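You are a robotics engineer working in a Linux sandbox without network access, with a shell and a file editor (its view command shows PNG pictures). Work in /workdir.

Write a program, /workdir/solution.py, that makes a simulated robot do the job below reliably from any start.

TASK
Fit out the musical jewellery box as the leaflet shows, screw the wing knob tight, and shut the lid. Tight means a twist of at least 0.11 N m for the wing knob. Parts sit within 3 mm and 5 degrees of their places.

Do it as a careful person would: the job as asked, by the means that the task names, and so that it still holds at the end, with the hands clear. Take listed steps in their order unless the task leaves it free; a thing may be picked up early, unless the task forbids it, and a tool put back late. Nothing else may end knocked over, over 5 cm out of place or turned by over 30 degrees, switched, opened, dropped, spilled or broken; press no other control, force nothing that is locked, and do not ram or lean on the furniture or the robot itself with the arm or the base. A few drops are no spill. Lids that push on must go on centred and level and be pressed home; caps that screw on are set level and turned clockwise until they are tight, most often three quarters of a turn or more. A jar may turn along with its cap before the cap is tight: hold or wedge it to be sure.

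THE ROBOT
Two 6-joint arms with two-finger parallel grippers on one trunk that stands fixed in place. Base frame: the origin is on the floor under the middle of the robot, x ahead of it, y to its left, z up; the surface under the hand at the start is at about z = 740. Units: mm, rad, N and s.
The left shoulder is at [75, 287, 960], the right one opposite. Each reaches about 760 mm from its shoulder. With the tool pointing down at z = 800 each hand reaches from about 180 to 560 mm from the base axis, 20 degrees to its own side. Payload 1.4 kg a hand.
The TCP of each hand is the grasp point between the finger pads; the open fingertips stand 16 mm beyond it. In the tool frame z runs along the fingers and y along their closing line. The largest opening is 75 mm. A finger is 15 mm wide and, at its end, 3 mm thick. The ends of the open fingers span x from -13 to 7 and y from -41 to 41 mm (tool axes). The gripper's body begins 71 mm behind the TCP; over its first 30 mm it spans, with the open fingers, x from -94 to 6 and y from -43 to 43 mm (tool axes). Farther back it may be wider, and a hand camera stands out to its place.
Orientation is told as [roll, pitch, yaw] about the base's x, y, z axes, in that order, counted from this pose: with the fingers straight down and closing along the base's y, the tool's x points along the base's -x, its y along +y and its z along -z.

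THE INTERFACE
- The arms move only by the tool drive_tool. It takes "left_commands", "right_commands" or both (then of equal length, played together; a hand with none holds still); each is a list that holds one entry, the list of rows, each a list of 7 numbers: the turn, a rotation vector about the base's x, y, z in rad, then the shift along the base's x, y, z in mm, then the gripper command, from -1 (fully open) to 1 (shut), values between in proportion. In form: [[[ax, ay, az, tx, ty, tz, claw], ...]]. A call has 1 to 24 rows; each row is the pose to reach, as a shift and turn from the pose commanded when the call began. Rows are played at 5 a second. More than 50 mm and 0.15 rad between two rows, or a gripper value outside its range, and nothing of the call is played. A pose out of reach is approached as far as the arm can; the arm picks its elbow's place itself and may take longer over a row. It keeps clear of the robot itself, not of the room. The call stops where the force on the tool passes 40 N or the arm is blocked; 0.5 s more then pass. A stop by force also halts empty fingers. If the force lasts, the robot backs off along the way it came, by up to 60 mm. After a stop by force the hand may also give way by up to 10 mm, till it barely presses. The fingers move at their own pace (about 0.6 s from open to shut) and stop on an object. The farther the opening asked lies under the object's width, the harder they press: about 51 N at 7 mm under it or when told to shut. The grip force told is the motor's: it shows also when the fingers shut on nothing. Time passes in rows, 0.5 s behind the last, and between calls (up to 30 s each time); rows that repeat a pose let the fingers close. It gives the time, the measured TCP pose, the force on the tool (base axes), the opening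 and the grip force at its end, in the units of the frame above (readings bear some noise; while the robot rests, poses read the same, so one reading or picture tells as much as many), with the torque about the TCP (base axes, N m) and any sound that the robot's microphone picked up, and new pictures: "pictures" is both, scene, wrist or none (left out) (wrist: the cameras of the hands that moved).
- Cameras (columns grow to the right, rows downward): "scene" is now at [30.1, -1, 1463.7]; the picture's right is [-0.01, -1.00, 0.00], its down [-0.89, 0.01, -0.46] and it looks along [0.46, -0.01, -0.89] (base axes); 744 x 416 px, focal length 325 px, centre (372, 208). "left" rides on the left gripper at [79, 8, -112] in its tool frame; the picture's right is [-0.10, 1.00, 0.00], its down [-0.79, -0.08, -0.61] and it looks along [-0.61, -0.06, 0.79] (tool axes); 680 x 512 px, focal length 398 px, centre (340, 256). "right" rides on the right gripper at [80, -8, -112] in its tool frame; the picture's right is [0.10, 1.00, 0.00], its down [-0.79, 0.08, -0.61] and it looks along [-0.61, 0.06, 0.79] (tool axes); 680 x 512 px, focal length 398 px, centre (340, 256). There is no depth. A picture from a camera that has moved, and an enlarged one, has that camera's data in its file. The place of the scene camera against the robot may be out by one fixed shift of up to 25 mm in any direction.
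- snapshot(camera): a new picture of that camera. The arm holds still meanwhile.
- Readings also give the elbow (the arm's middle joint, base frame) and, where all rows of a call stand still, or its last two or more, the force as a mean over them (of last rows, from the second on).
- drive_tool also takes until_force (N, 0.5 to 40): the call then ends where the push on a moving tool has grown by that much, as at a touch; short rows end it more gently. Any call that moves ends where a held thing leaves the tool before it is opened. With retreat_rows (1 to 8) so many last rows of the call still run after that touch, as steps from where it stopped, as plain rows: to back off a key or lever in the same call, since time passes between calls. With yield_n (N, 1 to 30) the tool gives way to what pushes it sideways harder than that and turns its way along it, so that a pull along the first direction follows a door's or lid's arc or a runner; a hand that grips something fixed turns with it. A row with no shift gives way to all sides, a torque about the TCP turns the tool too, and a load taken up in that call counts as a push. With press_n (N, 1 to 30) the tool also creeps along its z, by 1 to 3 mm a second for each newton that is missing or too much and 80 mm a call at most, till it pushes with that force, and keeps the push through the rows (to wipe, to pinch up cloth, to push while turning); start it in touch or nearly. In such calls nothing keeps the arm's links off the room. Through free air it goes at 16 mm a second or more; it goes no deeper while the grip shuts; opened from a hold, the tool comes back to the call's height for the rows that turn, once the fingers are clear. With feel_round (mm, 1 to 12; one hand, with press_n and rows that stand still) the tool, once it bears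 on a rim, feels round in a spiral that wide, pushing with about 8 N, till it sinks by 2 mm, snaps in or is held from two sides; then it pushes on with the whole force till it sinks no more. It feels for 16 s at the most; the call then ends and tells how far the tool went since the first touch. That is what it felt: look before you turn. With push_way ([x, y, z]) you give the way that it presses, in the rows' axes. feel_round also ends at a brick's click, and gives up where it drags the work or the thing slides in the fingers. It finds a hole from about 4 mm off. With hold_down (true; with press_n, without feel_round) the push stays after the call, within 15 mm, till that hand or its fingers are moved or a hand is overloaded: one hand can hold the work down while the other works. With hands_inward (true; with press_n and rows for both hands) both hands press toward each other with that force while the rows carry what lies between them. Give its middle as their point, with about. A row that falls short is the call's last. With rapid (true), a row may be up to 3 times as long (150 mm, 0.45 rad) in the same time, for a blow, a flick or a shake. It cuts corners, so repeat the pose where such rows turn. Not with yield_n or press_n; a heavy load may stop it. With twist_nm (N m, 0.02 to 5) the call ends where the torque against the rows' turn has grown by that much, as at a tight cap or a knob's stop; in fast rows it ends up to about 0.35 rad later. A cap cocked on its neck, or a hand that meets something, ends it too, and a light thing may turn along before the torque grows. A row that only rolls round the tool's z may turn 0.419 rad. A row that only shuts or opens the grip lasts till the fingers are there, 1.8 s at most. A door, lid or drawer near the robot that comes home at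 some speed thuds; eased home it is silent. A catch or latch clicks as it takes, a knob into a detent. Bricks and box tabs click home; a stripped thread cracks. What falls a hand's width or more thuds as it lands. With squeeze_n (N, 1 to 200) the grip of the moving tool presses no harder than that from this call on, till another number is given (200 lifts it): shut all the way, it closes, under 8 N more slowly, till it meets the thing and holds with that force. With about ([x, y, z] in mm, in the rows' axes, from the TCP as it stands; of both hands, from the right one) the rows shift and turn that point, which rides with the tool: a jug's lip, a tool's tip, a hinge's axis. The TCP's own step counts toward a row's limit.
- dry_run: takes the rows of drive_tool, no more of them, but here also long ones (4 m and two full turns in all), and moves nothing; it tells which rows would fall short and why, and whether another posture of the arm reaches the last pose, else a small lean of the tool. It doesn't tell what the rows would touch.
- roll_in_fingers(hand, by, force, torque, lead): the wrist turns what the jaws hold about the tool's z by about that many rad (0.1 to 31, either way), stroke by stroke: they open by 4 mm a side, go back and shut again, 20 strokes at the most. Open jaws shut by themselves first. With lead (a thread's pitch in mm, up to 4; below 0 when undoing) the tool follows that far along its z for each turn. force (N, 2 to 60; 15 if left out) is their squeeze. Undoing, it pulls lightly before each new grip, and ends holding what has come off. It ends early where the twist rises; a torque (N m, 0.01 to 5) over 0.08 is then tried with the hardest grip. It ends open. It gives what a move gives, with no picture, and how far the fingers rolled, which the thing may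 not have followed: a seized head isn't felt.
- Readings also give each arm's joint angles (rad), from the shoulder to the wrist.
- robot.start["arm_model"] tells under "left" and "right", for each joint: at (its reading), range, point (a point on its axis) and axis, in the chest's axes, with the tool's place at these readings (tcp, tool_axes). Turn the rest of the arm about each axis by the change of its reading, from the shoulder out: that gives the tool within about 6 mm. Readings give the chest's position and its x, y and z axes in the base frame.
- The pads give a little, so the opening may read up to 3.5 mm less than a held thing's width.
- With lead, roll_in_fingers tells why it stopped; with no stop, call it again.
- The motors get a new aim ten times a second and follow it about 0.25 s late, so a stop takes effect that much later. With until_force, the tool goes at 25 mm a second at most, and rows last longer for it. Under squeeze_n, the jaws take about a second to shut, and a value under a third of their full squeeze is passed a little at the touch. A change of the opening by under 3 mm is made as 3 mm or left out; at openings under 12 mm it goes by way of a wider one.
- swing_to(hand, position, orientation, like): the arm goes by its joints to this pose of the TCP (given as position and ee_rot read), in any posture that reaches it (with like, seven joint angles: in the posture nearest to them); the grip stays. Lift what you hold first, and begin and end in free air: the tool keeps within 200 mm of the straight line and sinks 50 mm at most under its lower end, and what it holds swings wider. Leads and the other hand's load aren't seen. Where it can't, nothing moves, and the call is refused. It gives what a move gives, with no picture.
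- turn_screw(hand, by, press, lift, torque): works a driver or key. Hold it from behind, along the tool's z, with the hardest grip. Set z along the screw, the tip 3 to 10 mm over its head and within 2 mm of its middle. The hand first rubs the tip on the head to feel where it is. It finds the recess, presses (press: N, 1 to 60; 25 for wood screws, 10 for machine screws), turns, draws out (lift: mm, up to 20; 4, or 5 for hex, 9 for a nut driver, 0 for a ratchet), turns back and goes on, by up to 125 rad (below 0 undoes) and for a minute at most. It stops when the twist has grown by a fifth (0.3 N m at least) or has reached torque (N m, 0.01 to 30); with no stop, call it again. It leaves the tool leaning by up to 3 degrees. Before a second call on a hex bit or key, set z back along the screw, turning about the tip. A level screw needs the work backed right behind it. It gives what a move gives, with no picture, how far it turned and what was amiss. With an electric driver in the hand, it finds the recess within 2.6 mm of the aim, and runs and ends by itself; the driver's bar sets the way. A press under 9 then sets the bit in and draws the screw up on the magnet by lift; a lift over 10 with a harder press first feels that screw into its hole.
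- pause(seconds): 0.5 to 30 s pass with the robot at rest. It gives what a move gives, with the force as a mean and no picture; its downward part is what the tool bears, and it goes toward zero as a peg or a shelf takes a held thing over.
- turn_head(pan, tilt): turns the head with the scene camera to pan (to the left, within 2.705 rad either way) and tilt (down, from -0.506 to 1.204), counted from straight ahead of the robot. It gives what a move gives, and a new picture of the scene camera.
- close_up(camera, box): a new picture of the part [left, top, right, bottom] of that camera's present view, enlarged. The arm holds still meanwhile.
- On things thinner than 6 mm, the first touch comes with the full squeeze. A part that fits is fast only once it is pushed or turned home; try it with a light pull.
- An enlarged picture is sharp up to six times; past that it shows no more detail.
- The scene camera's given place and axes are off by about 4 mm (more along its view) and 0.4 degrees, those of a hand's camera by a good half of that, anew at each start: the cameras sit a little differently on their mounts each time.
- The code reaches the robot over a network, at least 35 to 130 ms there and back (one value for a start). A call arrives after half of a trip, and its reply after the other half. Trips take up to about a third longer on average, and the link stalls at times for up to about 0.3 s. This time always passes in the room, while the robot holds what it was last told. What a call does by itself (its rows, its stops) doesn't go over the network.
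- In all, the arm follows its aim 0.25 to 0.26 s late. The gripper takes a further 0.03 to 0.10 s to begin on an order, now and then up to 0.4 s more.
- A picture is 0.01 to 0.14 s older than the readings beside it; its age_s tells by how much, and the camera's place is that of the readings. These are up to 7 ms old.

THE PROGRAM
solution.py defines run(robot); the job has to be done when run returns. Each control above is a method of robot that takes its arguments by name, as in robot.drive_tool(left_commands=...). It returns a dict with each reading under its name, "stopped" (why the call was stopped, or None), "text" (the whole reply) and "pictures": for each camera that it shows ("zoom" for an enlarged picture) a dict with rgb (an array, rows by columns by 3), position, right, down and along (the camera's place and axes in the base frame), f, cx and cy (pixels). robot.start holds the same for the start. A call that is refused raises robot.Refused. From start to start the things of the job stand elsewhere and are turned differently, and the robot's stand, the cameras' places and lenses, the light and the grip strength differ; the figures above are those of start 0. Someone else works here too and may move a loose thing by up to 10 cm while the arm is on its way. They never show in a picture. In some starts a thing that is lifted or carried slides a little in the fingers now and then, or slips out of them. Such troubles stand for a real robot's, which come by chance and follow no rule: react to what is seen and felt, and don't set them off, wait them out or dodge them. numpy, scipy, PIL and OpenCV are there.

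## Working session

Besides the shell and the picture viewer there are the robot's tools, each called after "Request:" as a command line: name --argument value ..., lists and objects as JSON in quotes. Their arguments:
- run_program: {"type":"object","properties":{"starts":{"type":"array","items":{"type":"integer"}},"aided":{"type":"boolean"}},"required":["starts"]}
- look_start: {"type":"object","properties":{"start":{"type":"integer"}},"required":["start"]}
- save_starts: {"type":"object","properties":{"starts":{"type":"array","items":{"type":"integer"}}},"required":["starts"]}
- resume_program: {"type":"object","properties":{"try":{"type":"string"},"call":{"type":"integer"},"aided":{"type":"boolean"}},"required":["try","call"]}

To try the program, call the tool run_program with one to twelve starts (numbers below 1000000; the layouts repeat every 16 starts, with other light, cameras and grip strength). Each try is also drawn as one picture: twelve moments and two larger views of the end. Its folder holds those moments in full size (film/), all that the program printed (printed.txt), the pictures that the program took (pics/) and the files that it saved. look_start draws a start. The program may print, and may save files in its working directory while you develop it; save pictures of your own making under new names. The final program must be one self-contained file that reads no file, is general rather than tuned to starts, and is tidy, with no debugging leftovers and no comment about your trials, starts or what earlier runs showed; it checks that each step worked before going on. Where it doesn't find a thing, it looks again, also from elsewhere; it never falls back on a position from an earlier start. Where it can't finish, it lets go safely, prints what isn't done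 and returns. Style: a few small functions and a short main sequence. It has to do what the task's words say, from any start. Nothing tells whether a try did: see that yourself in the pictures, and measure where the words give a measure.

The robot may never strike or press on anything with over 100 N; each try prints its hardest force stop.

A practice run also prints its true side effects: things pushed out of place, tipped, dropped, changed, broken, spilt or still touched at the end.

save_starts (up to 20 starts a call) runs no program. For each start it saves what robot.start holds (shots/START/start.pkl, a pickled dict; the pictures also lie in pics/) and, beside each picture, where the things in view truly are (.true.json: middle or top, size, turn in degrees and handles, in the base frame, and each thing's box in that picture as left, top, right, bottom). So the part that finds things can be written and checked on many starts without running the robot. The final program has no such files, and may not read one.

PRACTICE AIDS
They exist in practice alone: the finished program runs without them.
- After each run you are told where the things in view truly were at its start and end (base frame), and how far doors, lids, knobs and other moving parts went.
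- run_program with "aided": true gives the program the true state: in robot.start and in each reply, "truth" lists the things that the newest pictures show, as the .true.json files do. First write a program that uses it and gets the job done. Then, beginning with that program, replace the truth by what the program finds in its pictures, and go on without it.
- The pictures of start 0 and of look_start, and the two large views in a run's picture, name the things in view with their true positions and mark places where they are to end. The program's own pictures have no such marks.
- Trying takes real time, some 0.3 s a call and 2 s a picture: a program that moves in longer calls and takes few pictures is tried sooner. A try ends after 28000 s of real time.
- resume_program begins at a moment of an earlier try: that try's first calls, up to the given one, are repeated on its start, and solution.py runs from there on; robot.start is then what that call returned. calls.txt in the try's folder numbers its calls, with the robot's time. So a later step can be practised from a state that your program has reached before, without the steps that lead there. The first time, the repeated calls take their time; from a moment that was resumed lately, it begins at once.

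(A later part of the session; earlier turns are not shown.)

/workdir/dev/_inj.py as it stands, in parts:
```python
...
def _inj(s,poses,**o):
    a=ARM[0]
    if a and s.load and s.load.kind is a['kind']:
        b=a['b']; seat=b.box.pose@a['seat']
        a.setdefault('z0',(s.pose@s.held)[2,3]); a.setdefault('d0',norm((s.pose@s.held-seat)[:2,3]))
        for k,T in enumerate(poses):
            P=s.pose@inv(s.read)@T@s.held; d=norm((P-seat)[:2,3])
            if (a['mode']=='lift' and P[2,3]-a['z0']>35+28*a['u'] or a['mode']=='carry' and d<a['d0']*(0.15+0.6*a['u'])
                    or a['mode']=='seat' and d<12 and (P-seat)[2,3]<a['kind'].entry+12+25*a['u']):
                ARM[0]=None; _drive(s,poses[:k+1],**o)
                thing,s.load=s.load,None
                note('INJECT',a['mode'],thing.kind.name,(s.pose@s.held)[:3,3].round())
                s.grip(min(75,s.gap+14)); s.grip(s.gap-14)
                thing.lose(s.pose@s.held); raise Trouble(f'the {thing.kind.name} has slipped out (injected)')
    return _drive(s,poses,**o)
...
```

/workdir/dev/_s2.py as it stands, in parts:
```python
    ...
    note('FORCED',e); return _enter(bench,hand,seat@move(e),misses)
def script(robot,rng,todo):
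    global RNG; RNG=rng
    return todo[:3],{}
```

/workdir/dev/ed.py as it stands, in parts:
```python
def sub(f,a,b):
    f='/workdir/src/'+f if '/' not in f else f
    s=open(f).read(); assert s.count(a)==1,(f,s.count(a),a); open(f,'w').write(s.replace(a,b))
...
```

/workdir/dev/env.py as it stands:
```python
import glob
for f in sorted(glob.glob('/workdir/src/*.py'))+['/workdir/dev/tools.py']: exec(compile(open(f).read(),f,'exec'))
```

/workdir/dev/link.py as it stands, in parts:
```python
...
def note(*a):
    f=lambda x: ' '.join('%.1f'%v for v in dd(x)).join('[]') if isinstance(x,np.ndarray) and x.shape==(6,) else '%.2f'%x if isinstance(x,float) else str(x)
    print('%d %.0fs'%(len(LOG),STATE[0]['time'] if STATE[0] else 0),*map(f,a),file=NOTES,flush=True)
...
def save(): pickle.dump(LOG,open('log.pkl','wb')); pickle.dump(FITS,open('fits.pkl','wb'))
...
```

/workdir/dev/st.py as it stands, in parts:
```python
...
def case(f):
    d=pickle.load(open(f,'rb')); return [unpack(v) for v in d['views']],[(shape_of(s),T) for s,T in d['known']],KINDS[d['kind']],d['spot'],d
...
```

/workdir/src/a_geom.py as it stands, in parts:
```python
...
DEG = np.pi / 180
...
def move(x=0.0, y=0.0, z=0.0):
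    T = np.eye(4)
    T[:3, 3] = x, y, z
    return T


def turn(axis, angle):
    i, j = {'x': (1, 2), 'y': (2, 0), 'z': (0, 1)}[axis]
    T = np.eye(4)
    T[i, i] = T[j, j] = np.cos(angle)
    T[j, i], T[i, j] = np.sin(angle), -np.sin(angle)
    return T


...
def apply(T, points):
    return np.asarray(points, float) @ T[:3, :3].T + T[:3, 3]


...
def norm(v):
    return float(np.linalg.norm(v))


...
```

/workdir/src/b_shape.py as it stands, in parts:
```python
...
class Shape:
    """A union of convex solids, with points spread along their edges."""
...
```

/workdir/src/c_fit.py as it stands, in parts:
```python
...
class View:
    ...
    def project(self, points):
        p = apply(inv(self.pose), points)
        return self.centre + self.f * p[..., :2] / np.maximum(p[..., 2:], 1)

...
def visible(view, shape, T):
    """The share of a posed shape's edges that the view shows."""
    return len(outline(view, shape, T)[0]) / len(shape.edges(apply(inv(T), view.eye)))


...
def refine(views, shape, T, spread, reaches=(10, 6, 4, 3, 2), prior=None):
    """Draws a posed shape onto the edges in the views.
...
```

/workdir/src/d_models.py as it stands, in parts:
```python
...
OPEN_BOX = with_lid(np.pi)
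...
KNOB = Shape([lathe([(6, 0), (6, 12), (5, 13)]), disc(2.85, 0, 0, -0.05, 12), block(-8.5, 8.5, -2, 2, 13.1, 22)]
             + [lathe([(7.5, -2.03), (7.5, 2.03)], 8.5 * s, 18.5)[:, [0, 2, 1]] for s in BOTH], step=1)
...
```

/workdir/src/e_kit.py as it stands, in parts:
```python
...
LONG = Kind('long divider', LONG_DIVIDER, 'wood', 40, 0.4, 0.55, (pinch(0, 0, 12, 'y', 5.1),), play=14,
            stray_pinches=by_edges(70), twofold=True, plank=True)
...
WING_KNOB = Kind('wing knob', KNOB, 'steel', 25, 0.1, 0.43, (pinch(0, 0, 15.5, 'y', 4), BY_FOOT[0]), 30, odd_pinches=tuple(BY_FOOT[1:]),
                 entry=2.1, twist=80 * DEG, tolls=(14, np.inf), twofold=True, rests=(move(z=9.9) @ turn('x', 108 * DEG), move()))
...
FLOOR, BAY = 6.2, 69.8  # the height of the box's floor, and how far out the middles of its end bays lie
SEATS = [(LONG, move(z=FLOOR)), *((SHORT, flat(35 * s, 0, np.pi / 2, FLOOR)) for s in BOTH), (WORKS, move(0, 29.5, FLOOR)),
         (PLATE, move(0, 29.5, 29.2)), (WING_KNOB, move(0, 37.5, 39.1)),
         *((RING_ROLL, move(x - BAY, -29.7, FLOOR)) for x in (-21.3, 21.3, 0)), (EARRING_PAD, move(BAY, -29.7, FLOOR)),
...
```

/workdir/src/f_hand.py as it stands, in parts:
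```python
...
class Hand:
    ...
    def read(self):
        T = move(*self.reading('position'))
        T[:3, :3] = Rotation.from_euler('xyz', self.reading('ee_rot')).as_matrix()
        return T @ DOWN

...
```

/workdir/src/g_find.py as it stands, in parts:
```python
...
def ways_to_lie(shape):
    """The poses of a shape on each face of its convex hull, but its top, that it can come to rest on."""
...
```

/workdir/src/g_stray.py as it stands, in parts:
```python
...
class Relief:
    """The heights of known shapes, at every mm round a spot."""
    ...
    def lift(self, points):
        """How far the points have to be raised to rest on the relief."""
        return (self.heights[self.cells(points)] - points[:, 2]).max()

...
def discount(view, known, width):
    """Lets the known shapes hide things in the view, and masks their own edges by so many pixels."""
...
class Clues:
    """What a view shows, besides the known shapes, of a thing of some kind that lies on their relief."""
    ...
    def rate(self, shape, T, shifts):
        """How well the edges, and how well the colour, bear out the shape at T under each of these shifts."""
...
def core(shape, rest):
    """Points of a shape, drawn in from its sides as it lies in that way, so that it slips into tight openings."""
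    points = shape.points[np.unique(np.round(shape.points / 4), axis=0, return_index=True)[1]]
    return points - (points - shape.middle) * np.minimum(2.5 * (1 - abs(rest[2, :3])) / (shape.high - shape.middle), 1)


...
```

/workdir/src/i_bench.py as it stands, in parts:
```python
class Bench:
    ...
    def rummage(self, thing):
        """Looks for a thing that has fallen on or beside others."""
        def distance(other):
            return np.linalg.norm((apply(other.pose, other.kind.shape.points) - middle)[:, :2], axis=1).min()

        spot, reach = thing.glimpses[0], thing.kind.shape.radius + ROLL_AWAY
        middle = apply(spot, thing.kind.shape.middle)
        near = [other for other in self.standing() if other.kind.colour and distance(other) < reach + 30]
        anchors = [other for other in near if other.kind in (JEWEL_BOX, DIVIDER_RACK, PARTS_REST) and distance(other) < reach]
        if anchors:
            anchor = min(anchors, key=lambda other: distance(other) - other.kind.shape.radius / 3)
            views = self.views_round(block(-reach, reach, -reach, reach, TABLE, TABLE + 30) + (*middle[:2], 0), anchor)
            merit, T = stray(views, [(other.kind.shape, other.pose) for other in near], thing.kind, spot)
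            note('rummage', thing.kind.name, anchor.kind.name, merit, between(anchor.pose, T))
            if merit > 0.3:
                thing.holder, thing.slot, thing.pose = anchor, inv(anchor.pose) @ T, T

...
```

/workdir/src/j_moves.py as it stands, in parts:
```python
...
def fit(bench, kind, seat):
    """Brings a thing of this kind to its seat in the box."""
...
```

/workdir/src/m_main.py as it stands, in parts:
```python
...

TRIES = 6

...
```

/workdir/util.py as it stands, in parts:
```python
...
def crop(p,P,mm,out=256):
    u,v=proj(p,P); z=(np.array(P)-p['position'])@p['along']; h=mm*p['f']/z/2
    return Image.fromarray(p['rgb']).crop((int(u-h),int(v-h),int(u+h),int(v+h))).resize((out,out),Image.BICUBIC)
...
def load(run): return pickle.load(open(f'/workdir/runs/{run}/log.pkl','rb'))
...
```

```bash
cd /workdir && python3 - <<'E'
exec(open('/workdir/dev/ed.py').read())
sub('e_kit.py',"""SEATS = [(LONG,""","""STUD = move(0, 37.5, 39.1)  # the knob's seat as it starts on the thread
SEATS = [(LONG,""")
sub('e_kit.py',"(WING_KNOB, move(0, 37.5, 39.1))","(WING_KNOB, STUD)")
s=open('src/g_stray.py').read()
s+='''

def on_stud(views, box):
    """The merit and the pose of the best fit of the knob on its stud."""
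    fits = (refine(views, KNOB, box @ STUD @ turn('z', yaw), (1, 1, 2, 0.03, 0.03, 0.2), (8, 6, 4, 3, 2)) for yaw in np.arange(0, np.pi, 0.25))
    return max(((0.75 * support, T) for T, support, _ in fits), key=lambda fit: fit[0])
'''
open('src/g_stray.py','w').write(s)
sub('i_bench.py',"""            note('rummage',""","""            if thing.kind.twist and anchor is self.box:
                note('stud', merit, on_stud(views, anchor.pose)[0])
                merit, T = max((merit, T), on_stud(views, anchor.pose), key=lambda fit: fit[0])
            note('rummage',""")
sub('m_main.py',"TRIES = 6","TRIES = 8")
s=open('dev/_inj.py').read()
s=s.replace("""                    or a['mode']=='seat'""","""                    or a['mode']=='box' and d<20+55*a['u'] and s.width<6
                    or a['mode']=='seat'""")
open('dev/_inj.py','w').write(s)
open('dev/_s3.py','w').write('''TRIES=5
def script(robot,rng,todo):
    return todo[:6],{5:str(rng.choice(['box','seat']))}
''')
E
./build.sh dev/_inj.py dev/_s3.py; python3 dev/undef.py; cat dev/sm.sh; cat > /tmp/t2.py <<'E'
exec(open('/workdir/dev/st.py').read().split("if __name__")[0])
for f in sorted(glob.glob('runs/*/stray*.pkl')):
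    d=pickle.load(open(f,'rb'))
    if d['kind']=='wing knob': continue
    try: views,known,kind,spot,d=case(f)
    except StopIteration: continue
    box=[T for s,T in known if s is OPEN_BOX]
    if not box or len(views)<2: continue
    has=any(s is KNOB for s,T in known)
    known=[(s,T) for s,T in known if s is not KNOB]
    for v in views: discount(v,known,3)
    print(f[5:18],d['kind'][:5],int(has),'%.2f'%on_stud(views,box[0])[0],end=' | ')
E
python3 /tmp/t2.py
```

```text
undefined BLOB in run
undefined FIRST in run
unused ['TAG', 'TRUTH', 'run', 'sys']
#!/bin/bash
# summary of runs
cd /workdir
for r in $(for a in "$@"; do ls -d runs/${a}*; done); do
echo "== $r  $(tail -1 $r/printed.txt | cut -c1-80)"
awk '$3=="STEP"{s=$NF} $3=="peck"{p[s]++} END{for(k in p) printf "%s:%d ",k,p[k]; print ""}' $r/notes.txt
grep -E "TROUBLE|SOUND|STOPPED|rummage|pressed|hemmed|tight |REFUSED|thread " $r/notes.txt | cut -c1-130
doneTraceback (most recent call last):
  File "/tmp/t2.py", line 5, in <module>
    try: views,known,kind,spot,d=case(f)
                                 ~~~~^^^
  File "<string>", line 11, in case
KeyError: 'known'
```

```bash
cd /workdir && sed -i 's/except StopIteration/except Exception/' /tmp/t2.py && python3 /tmp/t2.py
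```

```text
053_start1/st short 0 0.16 | 053_start1/st short 0 0.14 | 053_start1/st short 0 0.16 | 053_start10/s cover 0 0.09 | 053_start10/s cover 0 0.09 | 053_start10/s cover 0 0.08 | 053_start11/s pillo 0 0.09 | 053_start11/s pillo 0 0.09 | 053_start11/s pillo 0 0.09 | 053_start11/s pillo 0 0.09 | 053_start2/st movem 0 0.10 | 053_start2/st movem 0 0.09 | 053_start2/st movem 0 0.11 | 053_start20/s earri 0 0.12 | 053_start3/st earri 0 0.12 | 053_start5/st earri 0 0.15 | 053_start6/st pillo 0 0.15 | 053_start9/st movem 0 0.12 | 054_start0/st long  1 0.15 | 054_start0/st long  0 0.13 | 054_start0/st short 0 0.11 | 054_start0/st short 0 0.11 | 054_start1/st long  0 0.10 | 054_start1/st short 0 0.11 | 054_start1/st short 1 0.13 | 054_start12/s short 0 0.14 | 054_start12/s short 0 0.14 | 054_start12/s cover 0 0.17 | 054_start13/s short 0 0.10 | 054_start2/st long  0 0.07 | 054_start2/st cover 0 0.11 | 054_start2/st cover 0 0.09 | 054_start2/st cover 0 0.11 | 054_start2/st cover 0 0.11 | 054_start2/st cover 0 0.09 | 054_start2/st cover 0 0.11 | 054_start7/st short 1 0.11 | 054_start7/st short 0 0.10 | 054_start9/st long  1 0.18 | 054_start9/st long  1 0.15 | 054_start9/st short 0 0.13 | 056_start152/ ring  1 0.33 | 056_start152/ ring  1 0.28 | 
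```

Request:
run_program --starts '[160,161,162,163,165,166]' --aided true

```text
start 160: the program ran to its end; ended at 2744 s after 877 calls; force stops 0; side effects: none; picture: runs/057_start160/film.png
truly, at the start (base frame, mm): jewellery box middle [440.0, -55.0, 757.0], turned -90.0 degrees; long divider middle [332.0, 202.0, 761.0], turned 15.0 degrees; short divider middle [344.0, 158.0, 761.0], turned 15.0 degrees; short divider middle [355.0, 115.0, 761.0], turned 15.0 degrees; music movement middle [434.0, -292.0, 757.0], turned 152.0 degrees; movement cover middle [355.0, 349.0, 756.0], turned -22.0 degrees; ring roll middle [604.0, -331.0, 757.0], turned -26.0 degrees; ring roll middle [295.0, -402.0, 757.0], turned -42.0 degrees; ring roll middle [615.0, -398.0, 757.0], turned -105.0 degrees; watch pillow middle [287.0, -101.0, 757.0], turned -46.0 degrees; watch pillow middle [425.0, -212.0, 757.0], turned 14.0 degrees; earring pad middle [579.0, -244.0, 755.0], turned -44.0 degrees; divider rack middle [344.0, 158.0, 748.0], turned -75.0 degrees; parts rest middle [378.0, 339.0, 747.0], turned -22.0 degrees; jewellery box glass lid middle [575.0, -55.0, 753.0], turned to 180.0 degrees (shut 0.0, open 180.0)
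truly, at the end (base frame, mm): jewellery box middle [440.0, -57.0, 757.0], turned -90.0 degrees; long divider middle [440.0, -57.0, 759.0], turned -90.0 degrees; short divider middle [441.0, -22.0, 759.0], turned 0.0 degrees; short divider middle [440.0, -92.0, 759.0], turned 0.0 degrees; movement cover middle [469.0, -55.0, 771.0], turned -90.0 degrees; ring roll middle [604.0, -331.0, 757.0], turned -26.0 degrees; ring roll middle [295.0, -402.0, 757.0], turned -42.0 degrees; ring roll middle [615.0, -398.0, 757.0], turned -105.0 degrees; watch pillow middle [287.0, -101.0, 757.0], turned -46.0 degrees; watch pillow middle [425.0, -212.0, 757.0], turned 14.0 degrees; earring pad middle [579.0, -244.0, 755.0], turned -44.0 degrees; wing knob middle [475.0, -109.0, 752.0], turned -2.0 degrees; card drawer middle [388.0, 504.0, 755.0], turned -87.0 degrees; card drawer middle [388.0, 615.0, 755.0], turned -94.0 degrees; parts rest middle [378.0, 339.0, 747.0], turned -22.0 degrees; brooch pad middle [520.0, 505.0, 751.0], turned -87.0 degrees
truly, parts that move: jewellery box glass lid turns from 0 (shut) to 180 (open) degrees: 180 at the start, 180 to 180 on the way, 180 at the end
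drops {5: 'seat'}
the wing knob has slipped out (injected)
the wing knob is not where it was
the wing knob is not where it was
the wing knob is not where it was
no wing knob is to be seen
left: ['screw on the wing knob']

start 161: the program ran to its end; ended at 1114 s after 734 calls; force stops 0; side effects: none; picture: runs/057_start161/film.png
truly, at the start (base frame, mm): jewellery box middle [396.0, -146.0, 757.0], turned -88.0 degrees; long divider middle [308.0, 95.0, 761.0], turned 4.0 degrees; short divider middle [311.0, 50.0, 761.0], turned 4.0 degrees; short divider middle [314.0, 5.0, 761.0], turned 4.0 degrees; music movement middle [377.0, -442.0, 757.0], turned 125.0 degrees; movement cover middle [295.0, 251.0, 756.0], turned 24.0 degrees; ring roll middle [254.0, -191.0, 757.0], turned -143.0 degrees; ring roll middle [243.0, -56.0, 757.0], turned 59.0 degrees; ring roll middle [198.0, -496.0, 757.0], turned -44.0 degrees; watch pillow middle [405.0, -341.0, 757.0], turned 46.0 degrees; watch pillow middle [251.0, -401.0, 757.0], turned 40.0 degrees; earring pad middle [512.0, -415.0, 755.0], turned -5.0 degrees; wing knob middle [515.0, 143.0, 746.0], turned -45.0 degrees; divider rack middle [311.0, 50.0, 748.0], turned -86.0 degrees; parts rest middle [318.0, 261.0, 747.0], turned 24.0 degrees; jewellery box glass lid middle [530.0, -141.0, 753.0], turned to 180.0 degrees (shut 0.0, open 180.0)
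truly, at the end (base frame, mm): jewellery box middle [395.0, -146.0, 757.0], turned -88.0 degrees; long divider middle [395.0, -145.0, 759.0], turned 92.0 degrees; short divider middle [393.0, -110.0, 759.0], turned 2.0 degrees; short divider middle [396.0, -181.0, 759.0], turned 2.0 degrees; music movement middle [425.0, -145.0, 763.0], turned -90.0 degrees; movement cover middle [425.0, -144.0, 771.0], turned -88.0 degrees; ring roll middle [254.0, -191.0, 757.0], turned -143.0 degrees; ring roll middle [243.0, -56.0, 757.0], turned 59.0 degrees; ring roll middle [198.0, -496.0, 757.0], turned -44.0 degrees; watch pillow middle [405.0, -341.0, 757.0], turned 46.0 degrees; watch pillow middle [251.0, -401.0, 757.0], turned 40.0 degrees; earring pad middle [512.0, -415.0, 755.0], turned -5.0 degrees; wing knob middle [433.0, -145.0, 787.0], turned 150.0 degrees; card drawer middle [338.0, 565.0, 755.0], turned -94.0 degrees; card drawer middle [338.0, 454.0, 755.0], turned -87.0 degrees; ring pad middle [470.0, 565.0, 751.0], turned -93.0 degrees
truly, parts that move: jewellery box glass lid turns from 0 (shut) to 180 (open) degrees: 180 at the start, 180 to 180 on the way, 180 at the end
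drops {5: 'box'}
the wing knob has slipped out (injected)
left: []

start 162: the program ran to its end; ended at 851 s after 443 calls; force stops 0; side effects: none; picture: runs/057_start162/film.png
truly, at the start (base frame, mm): jewellery box middle [425.0, -41.0, 757.0], turned -88.0 degrees; long divider middle [414.0, 207.0, 761.0], turned 13.0 degrees; short divider middle [424.0, 164.0, 761.0], turned 13.0 degrees; short divider middle [435.0, 120.0, 761.0], turned 13.0 degrees; music movement middle [305.0, -213.0, 757.0], turned 91.0 degrees; movement cover middle [362.0, 321.0, 756.0], turned 17.0 degrees; ring roll middle [429.0, -362.0, 757.0], turned 102.0 degrees; ring roll middle [295.0, -87.0, 757.0], turned 134.0 degrees; ring roll middle [552.0, -398.0, 757.0], turned -102.0 degrees; watch pillow middle [551.0, -228.0, 757.0], turned -64.0 degrees; watch pillow middle [244.0, -414.0, 757.0], turned -33.0 degrees; earring pad middle [388.0, -273.0, 755.0], turned -169.0 degrees; wing knob middle [573.0, 260.0, 746.0], turned -16.0 degrees; divider rack middle [424.0, 164.0, 748.0], turned -77.0 degrees; parts rest middle [386.0, 328.0, 747.0], turned 17.0 degrees; jewellery box glass lid middle [560.0, -36.0, 753.0], turned to 180.0 degrees (shut 0.0, open 180.0)
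truly, at the end (base frame, mm): jewellery box middle [425.0, -41.0, 757.0], turned -88.0 degrees; long divider middle [424.0, -41.0, 759.0], turned -88.0 degrees; short divider middle [424.0, -6.0, 759.0], turned 2.0 degrees; short divider middle [426.0, -77.0, 759.0], turned 2.0 degrees; movement cover middle [453.0, -39.0, 771.0], turned -89.0 degrees; ring roll middle [429.0, -362.0, 757.0], turned 102.0 degrees; ring roll middle [295.0, -87.0, 757.0], turned 134.0 degrees; ring roll middle [552.0, -398.0, 757.0], turned -102.0 degrees; watch pillow middle [551.0, -228.0, 757.0], turned -64.0 degrees; watch pillow middle [244.0, -414.0, 757.0], turned -33.0 degrees; earring pad middle [388.0, -273.0, 755.0], turned -169.0 degrees; wing knob middle [456.0, -51.0, 780.0], turned 103.0 degrees; card drawer middle [338.0, 504.0, 755.0], turned -87.0 degrees; card drawer middle [338.0, 615.0, 755.0], turned -94.0 degrees; parts rest middle [386.0, 328.0, 747.0], turned 17.0 degrees; brooch pad middle [470.0, 505.0, 751.0], turned -87.0 degrees
truly, parts that move: jewellery box glass lid turns from 0 (shut) to 180 (open) degrees: 180 at the start, 180 to 180 on the way, 180 at the end
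drops {5: 'seat'}
the fingers missed the short divider
the wing knob has slipped out (injected)
no hand can take the wing knob
no hand can take the wing knob
no hand can take the wing knob
no hand can take the wing knob
left: ['screw on the wing knob']

start 163: the program ran to its end; ended at 3535 s after 1118 calls; force stops 0; side effects: none; picture: runs/057_start163/film.png
truly, at the start (base frame, mm): jewellery box middle [352.0, -190.0, 757.0], turned -87.0 degrees; long divider middle [472.0, 79.0, 761.0], turned 3.0 degrees; short divider middle [475.0, 34.0, 761.0], turned 3.0 degrees; short divider middle [477.0, -11.0, 761.0], turned 3.0 degrees; music movement middle [436.0, -489.0, 757.0], turned 10.0 degrees; movement cover middle [418.0, 152.0, 756.0], turned 1.0 degrees; ring roll middle [621.0, -441.0, 757.0], turned 99.0 degrees; ring roll middle [313.0, -488.0, 757.0], turned -127.0 degrees; watch pillow middle [525.0, -370.0, 757.0], turned -136.0 degrees; watch pillow middle [311.0, -383.0, 757.0], turned -133.0 degrees; earring pad middle [379.0, -578.0, 755.0], turned 140.0 degrees; wing knob middle [323.0, 96.0, 746.0], turned -159.0 degrees; divider rack middle [475.0, 34.0, 748.0], turned -87.0 degrees; parts rest middle [443.0, 152.0, 747.0], turned 1.0 degrees; jewellery box glass lid middle [486.0, -183.0, 753.0], turned to 180.0 degrees (shut 0.0, open 180.0); card drawer middle [338.0, 354.0, 755.0], turned -87.0 degrees
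truly, at the end (base frame, mm): jewellery box middle [355.0, -193.0, 757.0], turned -88.0 degrees; long divider middle [354.0, -192.0, 759.0], turned 92.0 degrees; short divider middle [353.0, -158.0, 759.0], turned 2.0 degrees; short divider middle [355.0, -227.0, 759.0], turned 2.0 degrees; movement cover middle [383.0, -192.0, 771.0], turned -88.0 degrees; ring roll middle [621.0, -441.0, 757.0], turned 99.0 degrees; ring roll middle [313.0, -488.0, 757.0], turned -127.0 degrees; ring roll middle [580.0, -539.0, 757.0], turned -83.0 degrees; watch pillow middle [525.0, -370.0, 757.0], turned -136.0 degrees; watch pillow middle [311.0, -383.0, 757.0], turned -133.0 degrees; earring pad middle [379.0, -578.0, 755.0], turned 140.0 degrees; wing knob middle [383.0, -118.0, 752.0], turned 101.0 degrees; card drawer middle [338.0, 465.0, 755.0], turned -94.0 degrees; card drawer middle [338.0, 354.0, 755.0], turned -87.0 degrees; drawer chest case middle [443.0, 635.0, 785.0], turned -90.0 degrees; ring pad middle [470.0, 465.0, 751.0], turned -93.0 degrees
truly, parts that move: jewellery box glass lid turns from 0 (shut) to 180 (open) degrees: 180 at the start, 180 to 180 on the way, 180 at the end
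drops {5: 'box'}
the movement does not go in
the wing knob has slipped out (injected)
the wing knob is not where it was
no wing knob is to be seen
no wing knob is to be seen
the wing knob is not where it was
left: ['screw on the wing knob']

start 165: the program ran to its end; ended at 1341 s after 867 calls; force stops 0; side effects: none; picture: runs/057_start165/film.png
truly, at the start (base frame, mm): jewellery box middle [362.0, -155.0, 757.0], turned -80.0 degrees; long divider middle [279.0, 104.0, 761.0], turned -24.0 degrees; short divider middle [260.0, 63.0, 761.0], turned -24.0 degrees; short divider middle [242.0, 22.0, 761.0], turned -24.0 degrees; music movement middle [203.0, -537.0, 757.0], turned -106.0 degrees; movement cover middle [227.0, 229.0, 756.0], turned -2.0 degrees; ring roll middle [311.0, -351.0, 757.0], turned 53.0 degrees; ring roll middle [277.0, -488.0, 757.0], turned 50.0 degrees; ring roll middle [182.0, -360.0, 757.0], turned 114.0 degrees; watch pillow middle [407.0, -359.0, 757.0], turned 96.0 degrees; watch pillow middle [192.0, -282.0, 757.0], turned -106.0 degrees; earring pad middle [389.0, -470.0, 755.0], turned 57.0 degrees; wing knob middle [419.0, 143.0, 746.0], turned -164.0 degrees; divider rack middle [260.0, 63.0, 748.0], turned -114.0 degrees; parts rest middle [252.0, 229.0, 747.0], turned -2.0 degrees; jewellery box glass lid middle [495.0, -131.0, 753.0], turned to 180.0 degrees (shut 0.0, open 180.0)
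truly, at the end (base frame, mm): jewellery box middle [356.0, -152.0, 757.0], turned -86.0 degrees; long divider middle [356.0, -152.0, 759.0], turned -86.0 degrees; short divider middle [353.0, -116.0, 759.0], turned 5.0 degrees; short divider middle [359.0, -187.0, 759.0], turned 4.0 degrees; music movement middle [386.0, -149.0, 763.0], turned -87.0 degrees; movement cover middle [386.0, -148.0, 771.0], turned -86.0 degrees; ring roll middle [311.0, -351.0, 757.0], turned 53.0 degrees; ring roll middle [277.0, -488.0, 757.0], turned 50.0 degrees; ring roll middle [182.0, -360.0, 757.0], turned 114.0 degrees; watch pillow middle [407.0, -359.0, 757.0], turned 96.0 degrees; watch pillow middle [192.0, -282.0, 757.0], turned -106.0 degrees; earring pad middle [389.0, -470.0, 755.0], turned 57.0 degrees; wing knob middle [394.0, -149.0, 787.0], turned 23.0 degrees; card drawer middle [288.0, 516.0, 755.0], turned -94.0 degrees; card drawer middle [288.0, 405.0, 755.0], turned -87.0 degrees; ring pad middle [420.0, 515.0, 751.0], turned -93.0 degrees
truly, parts that move: jewellery box glass lid turns from 0 (shut) to 180 (open) degrees: 180 at the start, 180 to 180 on the way, 180 at the end
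drops {5: 'box'}
the movement is not where it was
the movement has slipped out
the wing knob has slipped out (injected)
left: []

start 166: the program ran to its end; ended at 1668 s after 794 calls; force stops 0; side effects: none; picture: runs/057_start166/film.png
truly, at the start (base frame, mm): jewellery box middle [507.0, -33.0, 757.0], turned -174.0 degrees; long divider middle [353.0, 208.0, 761.0], turned -13.0 degrees; short divider middle [342.0, 164.0, 761.0], turned -13.0 degrees; short divider middle [332.0, 120.0, 761.0], turned -13.0 degrees; music movement middle [305.0, -313.0, 757.0], turned 11.0 degrees; movement cover middle [510.0, 317.0, 756.0], turned 24.0 degrees; ring roll middle [285.0, -143.0, 757.0], turned -17.0 degrees; ring roll middle [386.0, -300.0, 757.0], turned 93.0 degrees; ring roll middle [331.0, -140.0, 757.0], turned -2.0 degrees; watch pillow middle [492.0, -400.0, 757.0], turned 156.0 degrees; watch pillow middle [588.0, -303.0, 757.0], turned 175.0 degrees; earring pad middle [392.0, -381.0, 755.0], turned 10.0 degrees; wing knob middle [427.0, 368.0, 746.0], turned -83.0 degrees; divider rack middle [342.0, 164.0, 748.0], turned -103.0 degrees; jewellery box glass lid middle [520.0, -167.0, 753.0], turned to 180.0 degrees (shut 0.0, open 180.0); parts rest middle [533.0, 327.0, 747.0], turned 24.0 degrees
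truly, at the end (base frame, mm): jewellery box middle [507.0, -33.0, 757.0], turned -174.0 degrees; long divider middle [507.0, -34.0, 759.0], turned 6.0 degrees; short divider middle [541.0, -30.0, 759.0], turned -84.0 degrees; short divider middle [471.0, -37.0, 759.0], turned 96.0 degrees; music movement middle [509.0, -63.0, 763.0], turned -174.0 degrees; movement cover middle [508.0, -64.0, 771.0], turned -174.0 degrees; ring roll middle [285.0, -143.0, 757.0], turned -17.0 degrees; ring roll middle [386.0, -300.0, 757.0], turned 93.0 degrees; ring roll middle [331.0, -140.0, 757.0], turned -2.0 degrees; watch pillow middle [492.0, -400.0, 757.0], turned 156.0 degrees; watch pillow middle [588.0, -303.0, 757.0], turned 175.0 degrees; earring pad middle [392.0, -381.0, 755.0], turned 10.0 degrees; wing knob middle [443.0, -166.0, 752.0], turned -115.0 degrees; card drawer middle [388.0, 504.0, 755.0], turned -87.0 degrees; card drawer middle [388.0, 615.0, 755.0], turned -94.0 degrees; brooch pad middle [520.0, 505.0, 751.0], turned -87.0 degrees
truly, parts that move: jewellery box glass lid turns from 0 (shut) to 180 (open) degrees: 180 at the start, 180 to 180 on the way, 180 at the end
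drops {5: 'box'}
the wing knob has slipped out (injected)
the wing knob is not where it was
no hand can take the wing knob
no hand can take the wing knob
no hand can take the wing knob
left: ['screw on the wing knob']
```

```bash
cd /workdir && for s in 160 162 163 166 161 165; do echo "== $s"; awk '/INJECT/{f=1} f' runs/057_start$s/notes.txt | grep -E "INJECT|rummage|stud|TROUBLE|way |sight wing" | cut -c1-130 | head -9; done; cat > /tmp/t3.py <<'E'
exec(open('/workdir/dev/st.py').read().split("if __name__")[0])
rows=[]
for s in (160,162,163,166,161,165):
    f=sorted(glob.glob(f'runs/057_start{s}/stray*.pkl'),key=lambda f:int(f.split('stray')[1][:-4]))
    f=[x for x in f if pickle.load(open(x,'rb'))['kind']=='wing knob']
    if not f: continue
    views,known,kind,spot,d=case(f[0])
    tr=[x for t in d['truth'] if t for x in (t['things'] if isinstance(t,dict) else t) if x['name']==kind.name]
    p=np.array(tr[-1]['centre']) if tr else spot[:3,3]
    print(f[0],p,tr and (tr[-1]['yaw'],tr[-1]['tilt']),apply(d['out'][1],kind.shape.middle).round())
    ims=[]
    for v in views:
        c=v.project(p); im=Image.fromarray(v.rgb); r=60*v.f/norm(v.eye-p)
        ims.append(np.array(im.crop((c[0]-r,c[1]-r*.6,c[0]+r,c[1]+r*.6)).resize((400,240),Image.BICUBIC)))
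    rows.append(np.hstack(ims+[np.zeros((240,400,3),np.uint8)]*(3-len(ims))))
Image.fromarray(np.vstack(rows)).save('/tmp/a.png')
E
python3 /tmp/t3.py
```

```text
== 160
393 589s INJECT seat wing knob [464. -55. 810.]
395 591s TROUBLE the wing knob has slipped out (injected)
411 624s stud 0.21 0.10
411 624s rummage wing knob box 0.21 [40.1 -67.1 8.0 -51.1 67.6 158.2]
441 717s stud 0.28 0.11
441 717s rummage wing knob box 0.28 [33.3 -64.2 12.6 -79.9 -75.9 -67.3]
536 1245s way wing knob inf None
536 1245s way wing knob 21.41 [('right', 15, 12, 44, 0), ('left', 10, 4, 20, 0)]
540 1269s sight wing knob 0.28 [-32.8 -49.1 0.8 -0.0 0.1 0.8]
== 162
387 641s INJECT seat wing knob [470. -45. 813.]
389 643s TROUBLE the wing knob has slipped out (injected)
403 667s stud 0.38 0.15
403 667s rummage wing knob box 0.38 [18.7 -12.3 38.1 -111.5 2.9 -114.9]
403 667s way wing knob inf None
403 667s way wing knob inf None
403 667s way wing knob inf None
403 667s TROUBLE no hand can take the wing knob
416 720s stud 0.50 0.14
== 163
566 846s INJECT box wing knob [ 394. -218.  845.]
568 848s TROUBLE the wing knob has slipped out (injected)
581 870s stud 0.13 0.12
581 870s rummage wing knob box 0.13 [57.0 -90.2 20.6 -98.2 -70.2 96.2]
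610 966s stud 0.12 0.11
610 966s rummage wing knob box 0.12 [57.0 -68.9 7.8 -12.0 67.0 165.1]
643 1122s way wing knob 18.66 [('left', 0, 12, 44, 0), ('right', 0, 4, 20, 0)]
647 1152s sight wing knob 0.19 [-41.9 -23.3 -0.1 -0.0 0.0 1.7]
647 1152s TROUBLE the wing knob is not where it was
== 166
557 797s INJECT box wing knob [ 482. -112.  848.]
559 799s TROUBLE the wing knob has slipped out (injected)
572 822s stud 0.25 0.11
572 822s rummage wing knob box 0.25 [-56.6 -140.5 2.8 -28.1 61.3 160.1]
602 918s stud 0.30 0.10
602 918s rummage wing knob box 0.30 [-75.3 -128.3 6.5 -63.6 82.6 -94.9]
662 1196s way wing knob inf None
662 1196s way wing knob 22.60 [('right', 2, 12, 44, 0), ('left', 0, 4, 20, 0)]
666 1218s sight wing knob 0.18 [-11.2 20.3 1.0 -0.0 0.0 -1.8]
== 161
341 511s INJECT box wing knob [ 430. -159.  849.]
343 513s TROUBLE the wing knob has slipped out (injected)
356 534s stud 0.44 0.11
356 534s rummage wing knob box 0.44 [-36.2 -2.7 13.1 -124.7 -36.0 -98.0]
356 534s way wing knob 29.32 [('right', 14, 12, 25, 0), ('left', 0, 4, 20, 0)]
356 534s way wing knob 21.82 [('left', 22, 12, 20, 0), ('right', 0, 4, 20, 0)]
363 577s sight wing knob 0.57 [-1.2 -1.4 1.0 -0.0 0.0 0.1]
382 597s way wing knob 18.73 [('left', False, 12, 0, 0), ('right', 0, 4, 20, 0)]
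422 667s way wing knob 2.07 [('right', 0, 4, 36, 0), ('right', 0, 4, 20, 0)]
== 165
421 659s INJECT box wing knob [ 397. -143.  842.]
423 661s TROUBLE the wing knob has slipped out (injected)
436 686s stud 0.35 0.11
436 686s rummage wing knob box 0.35 [11.5 84.0 13.2 127.7 -13.8 94.8]
436 686s way wing knob 19.25 [('left', 13, 12, 20, 0), ('right', 0, 4, 20, 0)]
443 730s sight wing knob 0.56 [1.7 -1.3 0.6 -0.0 0.0 0.2]
455 744s way wing knob 18.54 [('left', False, 12, 0, 0), ('right', 0, 4, 20, 0)]
490 808s way wing knob 1.50 [('right', 0, 4, 36, 0), ('right', 0, 4, 20, 0)]
494 812s sight wing knob 0.50 [-1.0 -4.3 1.0 -0.3 -0.0 0.6]
runs/057_start160/stray411.pkl [ 475. -109.  752.] (-2.0, 108) [ 461. -115.  755.]
runs/057_start162/stray403.pkl [456. -51. 780.] (103.0, 88) [467. -54. 779.]
runs/057_start163/stray581.pkl [ 383. -118.  752.] (101.0, 108) [ 408. -294.  759.]
runs/057_start166/stray572.pkl [ 443. -166.  752.] (-115.0, 108) [ 466. -165.  752.]
runs/057_start161/stray356.pkl [ 370. -143.  752.] (-59.0, 108) [ 373. -142.  750.]
runs/057_start165/stray436.pkl [385. -76. 752.] (69.0, 108) [394. -86. 750.]
```

View /tmp/a.png

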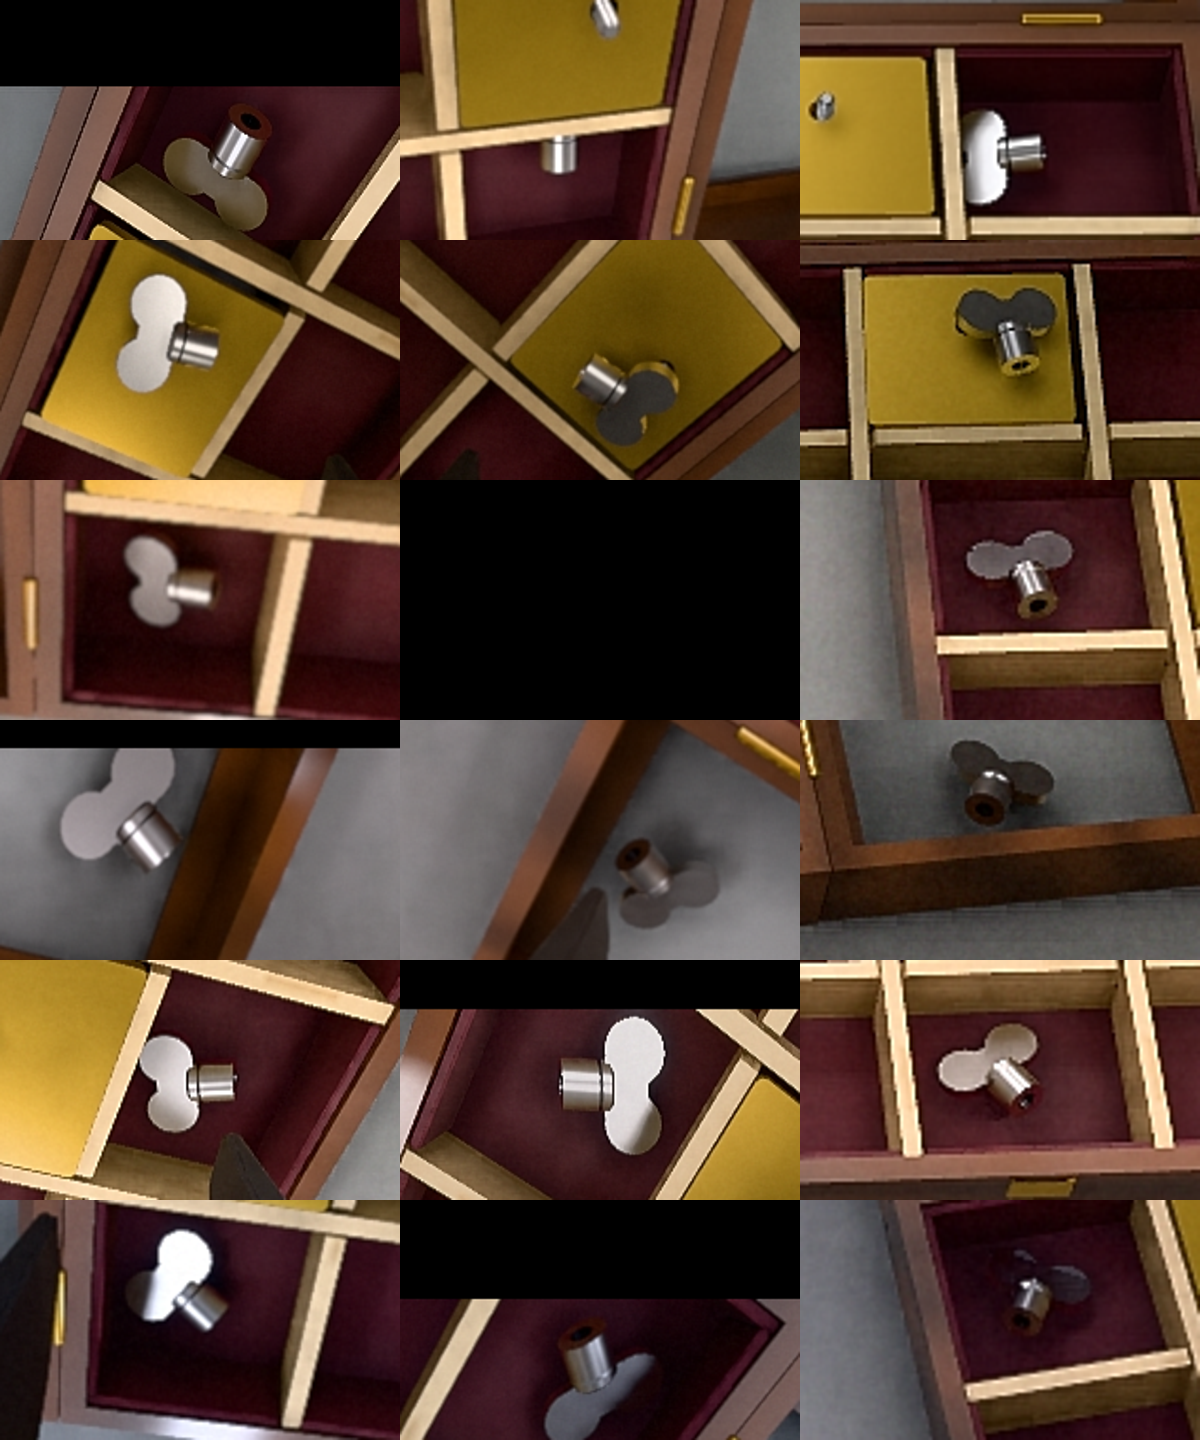

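```bash
cd /workdir && grep -n "def ways_to_lie" -A16 src/*.py | cut -d- -f3- ; grep -n "def hues" -A22 src/g_find.py; cat > /tmp/t4.py <<'E'
exec(open('/workdir/dev/st.py').read().split("if __name__")[0])
for r in ways_to_lie(KNOB): print((np.arccos(r[2,2])/DEG).round(),r[2,:3].round(2))
def cases(run='057'):
  for dd_ in sorted(glob.glob(f'runs/{run}_start*')):
    fs=sorted(glob.glob(dd_+'/stray*.pkl'),key=lambda f:int(f.split('stray')[1][:-4]))
    for f in [x for x in fs if pickle.load(open(x,'rb'))['kind']=='wing knob'][:2]:
        views,known,kind,spot,d=case(f)
        tr=[x for t in d['truth'] if t for x in (t['things'] if isinstance(t,dict) else t) if x['name']==kind.name]
        if tr: yield f,views,known,kind,spot,d,tr[-1]
if __name__=='__main__':
  for f,views,known,kind,spot,d,tr in cases():
    shape=kind.shape; p=np.array(tr['centre'])
    relief = Relief(known, move(*p), 200)
    clues = [Clues(view, known, relief, kind) for view in views]
    coarse = Shape(shape.solids, max(1.5, shape.radius / 20), shape.crease)
    for v in views: discount(v,known,3)
    out=[]
    for yaw in np.arange(0,2*np.pi,0.25):
        T=turn('z',yaw)@turn('x',tr['tilt']*DEG); T=move(*p-apply(T,shape.middle))@T
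        T,s,_=refine(views,shape,T,(3,3,2,.12,.12,.1),(8,6,4,3,2))
        out.append((s,T))
    s,T=max(out,key=lambda o:o[0])
    shown = [visible(view, shape, T) for view in views]
    e,colour = np.array([clue.rate(coarse, T, np.zeros((1, 3))) for clue in clues])[...,0].T
    print(f[9:],'sup %.2f'%s,'shown',np.round(shown,2),'col',colour.round(2),'edge',e.round(2),'lift %.1f'%relief.lift(apply(T, core(shape, T))),(apply(T,shape.middle)-p).round(),'from',(p-spot[:3,3])[:2].round(),'got %.2f'%d['out'][0],(apply(d['out'][1],shape.middle)-p).round())
E
python3 /tmp/t4.py
```

```text
src/g_find.py:121:def ways_to_lie(shape):
    """The poses of a shape on each face of its convex hull, but its top, that it can come to rest on."""
    hull, rests = ConvexHull(shape.corners), []
    faces, numbers = np.unique(hull.equations.round(3), axis=0, return_inverse=True)
    a, b, c = shape.corners[hull.simplices].swapaxes(0, 1)
    areas = np.bincount(numbers, np.linalg.norm(np.cross(b - a, c - a), axis=1))
    for face in faces[(areas > 0.3 * areas.max()) & (faces[:, 2] < 0.5)]:
        rests.append(move(z=-face[3]))
        rests[-1][:3, :3] = Rotation.align_vectors([0, 0, -1], face[:3])[0].as_matrix()
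    return rests




def borne(T, things):
    """Whether the cover at T is as high as it has to be there: on the pegs of the rest, or else on the table."""
    return all((abs(apply(inv(rest.pose), T[:3, 3])[:2]) < (65, 30)).all() == (T[2, 3] > TABLE + 9)
29:def hues(plan):
30-    """Masks of the pixels that have each colour of the kit, judged against the grey of the table around them."""
31-    light = plan.tone.mean(-1)
32-    slope = np.hypot(*np.gradient(cv2.GaussianBlur(light, (0, 0), 0.7)))
33-    detail = slope > max(0.02, 4.5 * np.median(slope[plan.mask]))
34-    plain = plan.mask & ~ndimage.maximum_filter(detail, 9) & (np.ptp(plan.tone, axis=2) < 0.3) & (light > 4.2)
35-    usual = np.median(plan.tone[plain], axis=0)
36-    plain &= abs(light - usual.mean()) < 0.35
37-    weight = cv2.blur(plain.astype(np.float32), (251, 251))[..., None] + 0.05
38-    d = plan.tone - usual - cv2.blur((plan.tone - usual) * plain[..., None], (251, 251)) / weight
39-    light, red, yellow = d.mean(-1), d[..., 0] - d[..., 1], d[..., 1] - d[..., 2]
40-    found = dict(burgundy=(red > 0.45) & (yellow < 0.1), walnut=(red > 0.25) & (light < -0.25) & (yellow < 0.7),
41-                 cream=(light > 0.1) & (red < 0.13) & (yellow > 0.04) & (yellow < 0.3),
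42-                 black=(light < -0.6) & (abs(red) < 0.2) & (abs(yellow) < 0.3),
43-                 brass=(yellow > np.clip(2 * red, 0.28, 0.65)) | ((light > 0.35) & (red > 0.06) & (yellow > 0.14)),
44-                 wood=(abs(light) < 0.6) & (red > 0.1) & (red < 0.35) & (yellow > 0.18) & (yellow < 0.6),
45-                 bare=plain, steel=detail & ndimage.minimum_filter((abs(red) < 0.12) & (abs(yellow) < 0.15), 9))
46-    return {name: mask & plan.mask for name, mask in found.items()}
47-
48-
49-def seeds(mask, width, share, count):
50-    """The middles of the patches, about that many mm wide, that hold at least that share of the mask."""
51-    size = int(width * SCALE / 3)
90.0 [0.25 0.97 0.  ]
90.0 [ 0.25 -0.97  0.  ]
106.0 [ 0.    0.96 -0.27]
106.0 [-0.   -0.96 -0.27]
90.0 [-0.25  0.97  0.  ]
90.0 [-0.25 -0.97  0.  ]
start160/stray411.pkl sup 0.25 shown [0.6  0.25 0.78] col [0.58 0.62 1.  ] edge [0.44 0.25 0.45] lift -3.1 [-1.  1.  1.] from [ 12. -54.] got 0.21 [-14.  -6.   3.]
start160/stray441.pkl sup 0.29 shown [0.61 0.61 0.72] col [0.59 0.59 0.76] edge [0.45 0.49 0.43] lift -2.4 [0. 2. 0.] from [ 12. -54.] got 0.28 [-7.  3. -2.]
start161/stray356.pkl sup 0.60 shown [0.92 0.98 1.  ] col [0.84 0.84 0.77] edge [0.76 0.8  0.83] lift -2.1 [ 3.  1. -0.] from [-61.  16.] got 0.44 [ 3.  1. -2.]
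start162/stray403.pkl sup 0.24 shown [0.86 0.91 0.91] col [0.59 0.69 0.69] edge [0.47 0.47 0.48] lift -2.3 [2. 1. 1.] from [-15.  -6.] got 0.38 [11. -3. -1.]
start162/stray416.pkl sup 0.23 shown [0.86 0.92 0.92] col [0.67 0.69 0.59] edge [0.48 0.44 0.44] lift -1.7 [2. 0. 0.] from [-15.  -6.] got 0.50 [12. -3. -1.]
start163/stray581.pkl sup 0.31 shown [0.97 0.   0.89] col [0.69 0.59 0.59] edge [0.5  0.2  0.59] lift -1.1 [ 3.  1. -1.] from [-11. 100.] got 0.13 [  25. -176.    7.]
start163/stray610.pkl sup 0.31 shown [1.  0.  0.7] col [0.69 0.59 0.59] edge [0.49 0.2  0.52] lift -3.9 [4. 2. 2.] from [-11. 100.] got 0.12 [  39. -143.    5.]
start165/stray436.pkl sup 0.25 shown [1.   0.67 0.82] col [0.59 0.59 0.59] edge [0.47 0.4  0.45] lift -4.1 [ 1. -0.  2.] from [-9. 70.] got 0.35 [  9. -10.  -2.]
start166/stray572.pkl sup 0.21 shown [0.73 0.51 0.24] col [0.6  0.59 0.67] edge [0.34 0.28 0.36] lift 21.6 [ 0. -2.  0.] from [-38. -54.] got 0.25 [23.  1. -0.]
start166/stray602.pkl sup 0.21 shown [0.63 0.58 0.21] col [0.67 0.59 0.68] edge [0.31 0.28 0.35] lift 20.0 [ 0. -0. -1.] from [-38. -54.] got 0.30 [20. -1. -6.]
```

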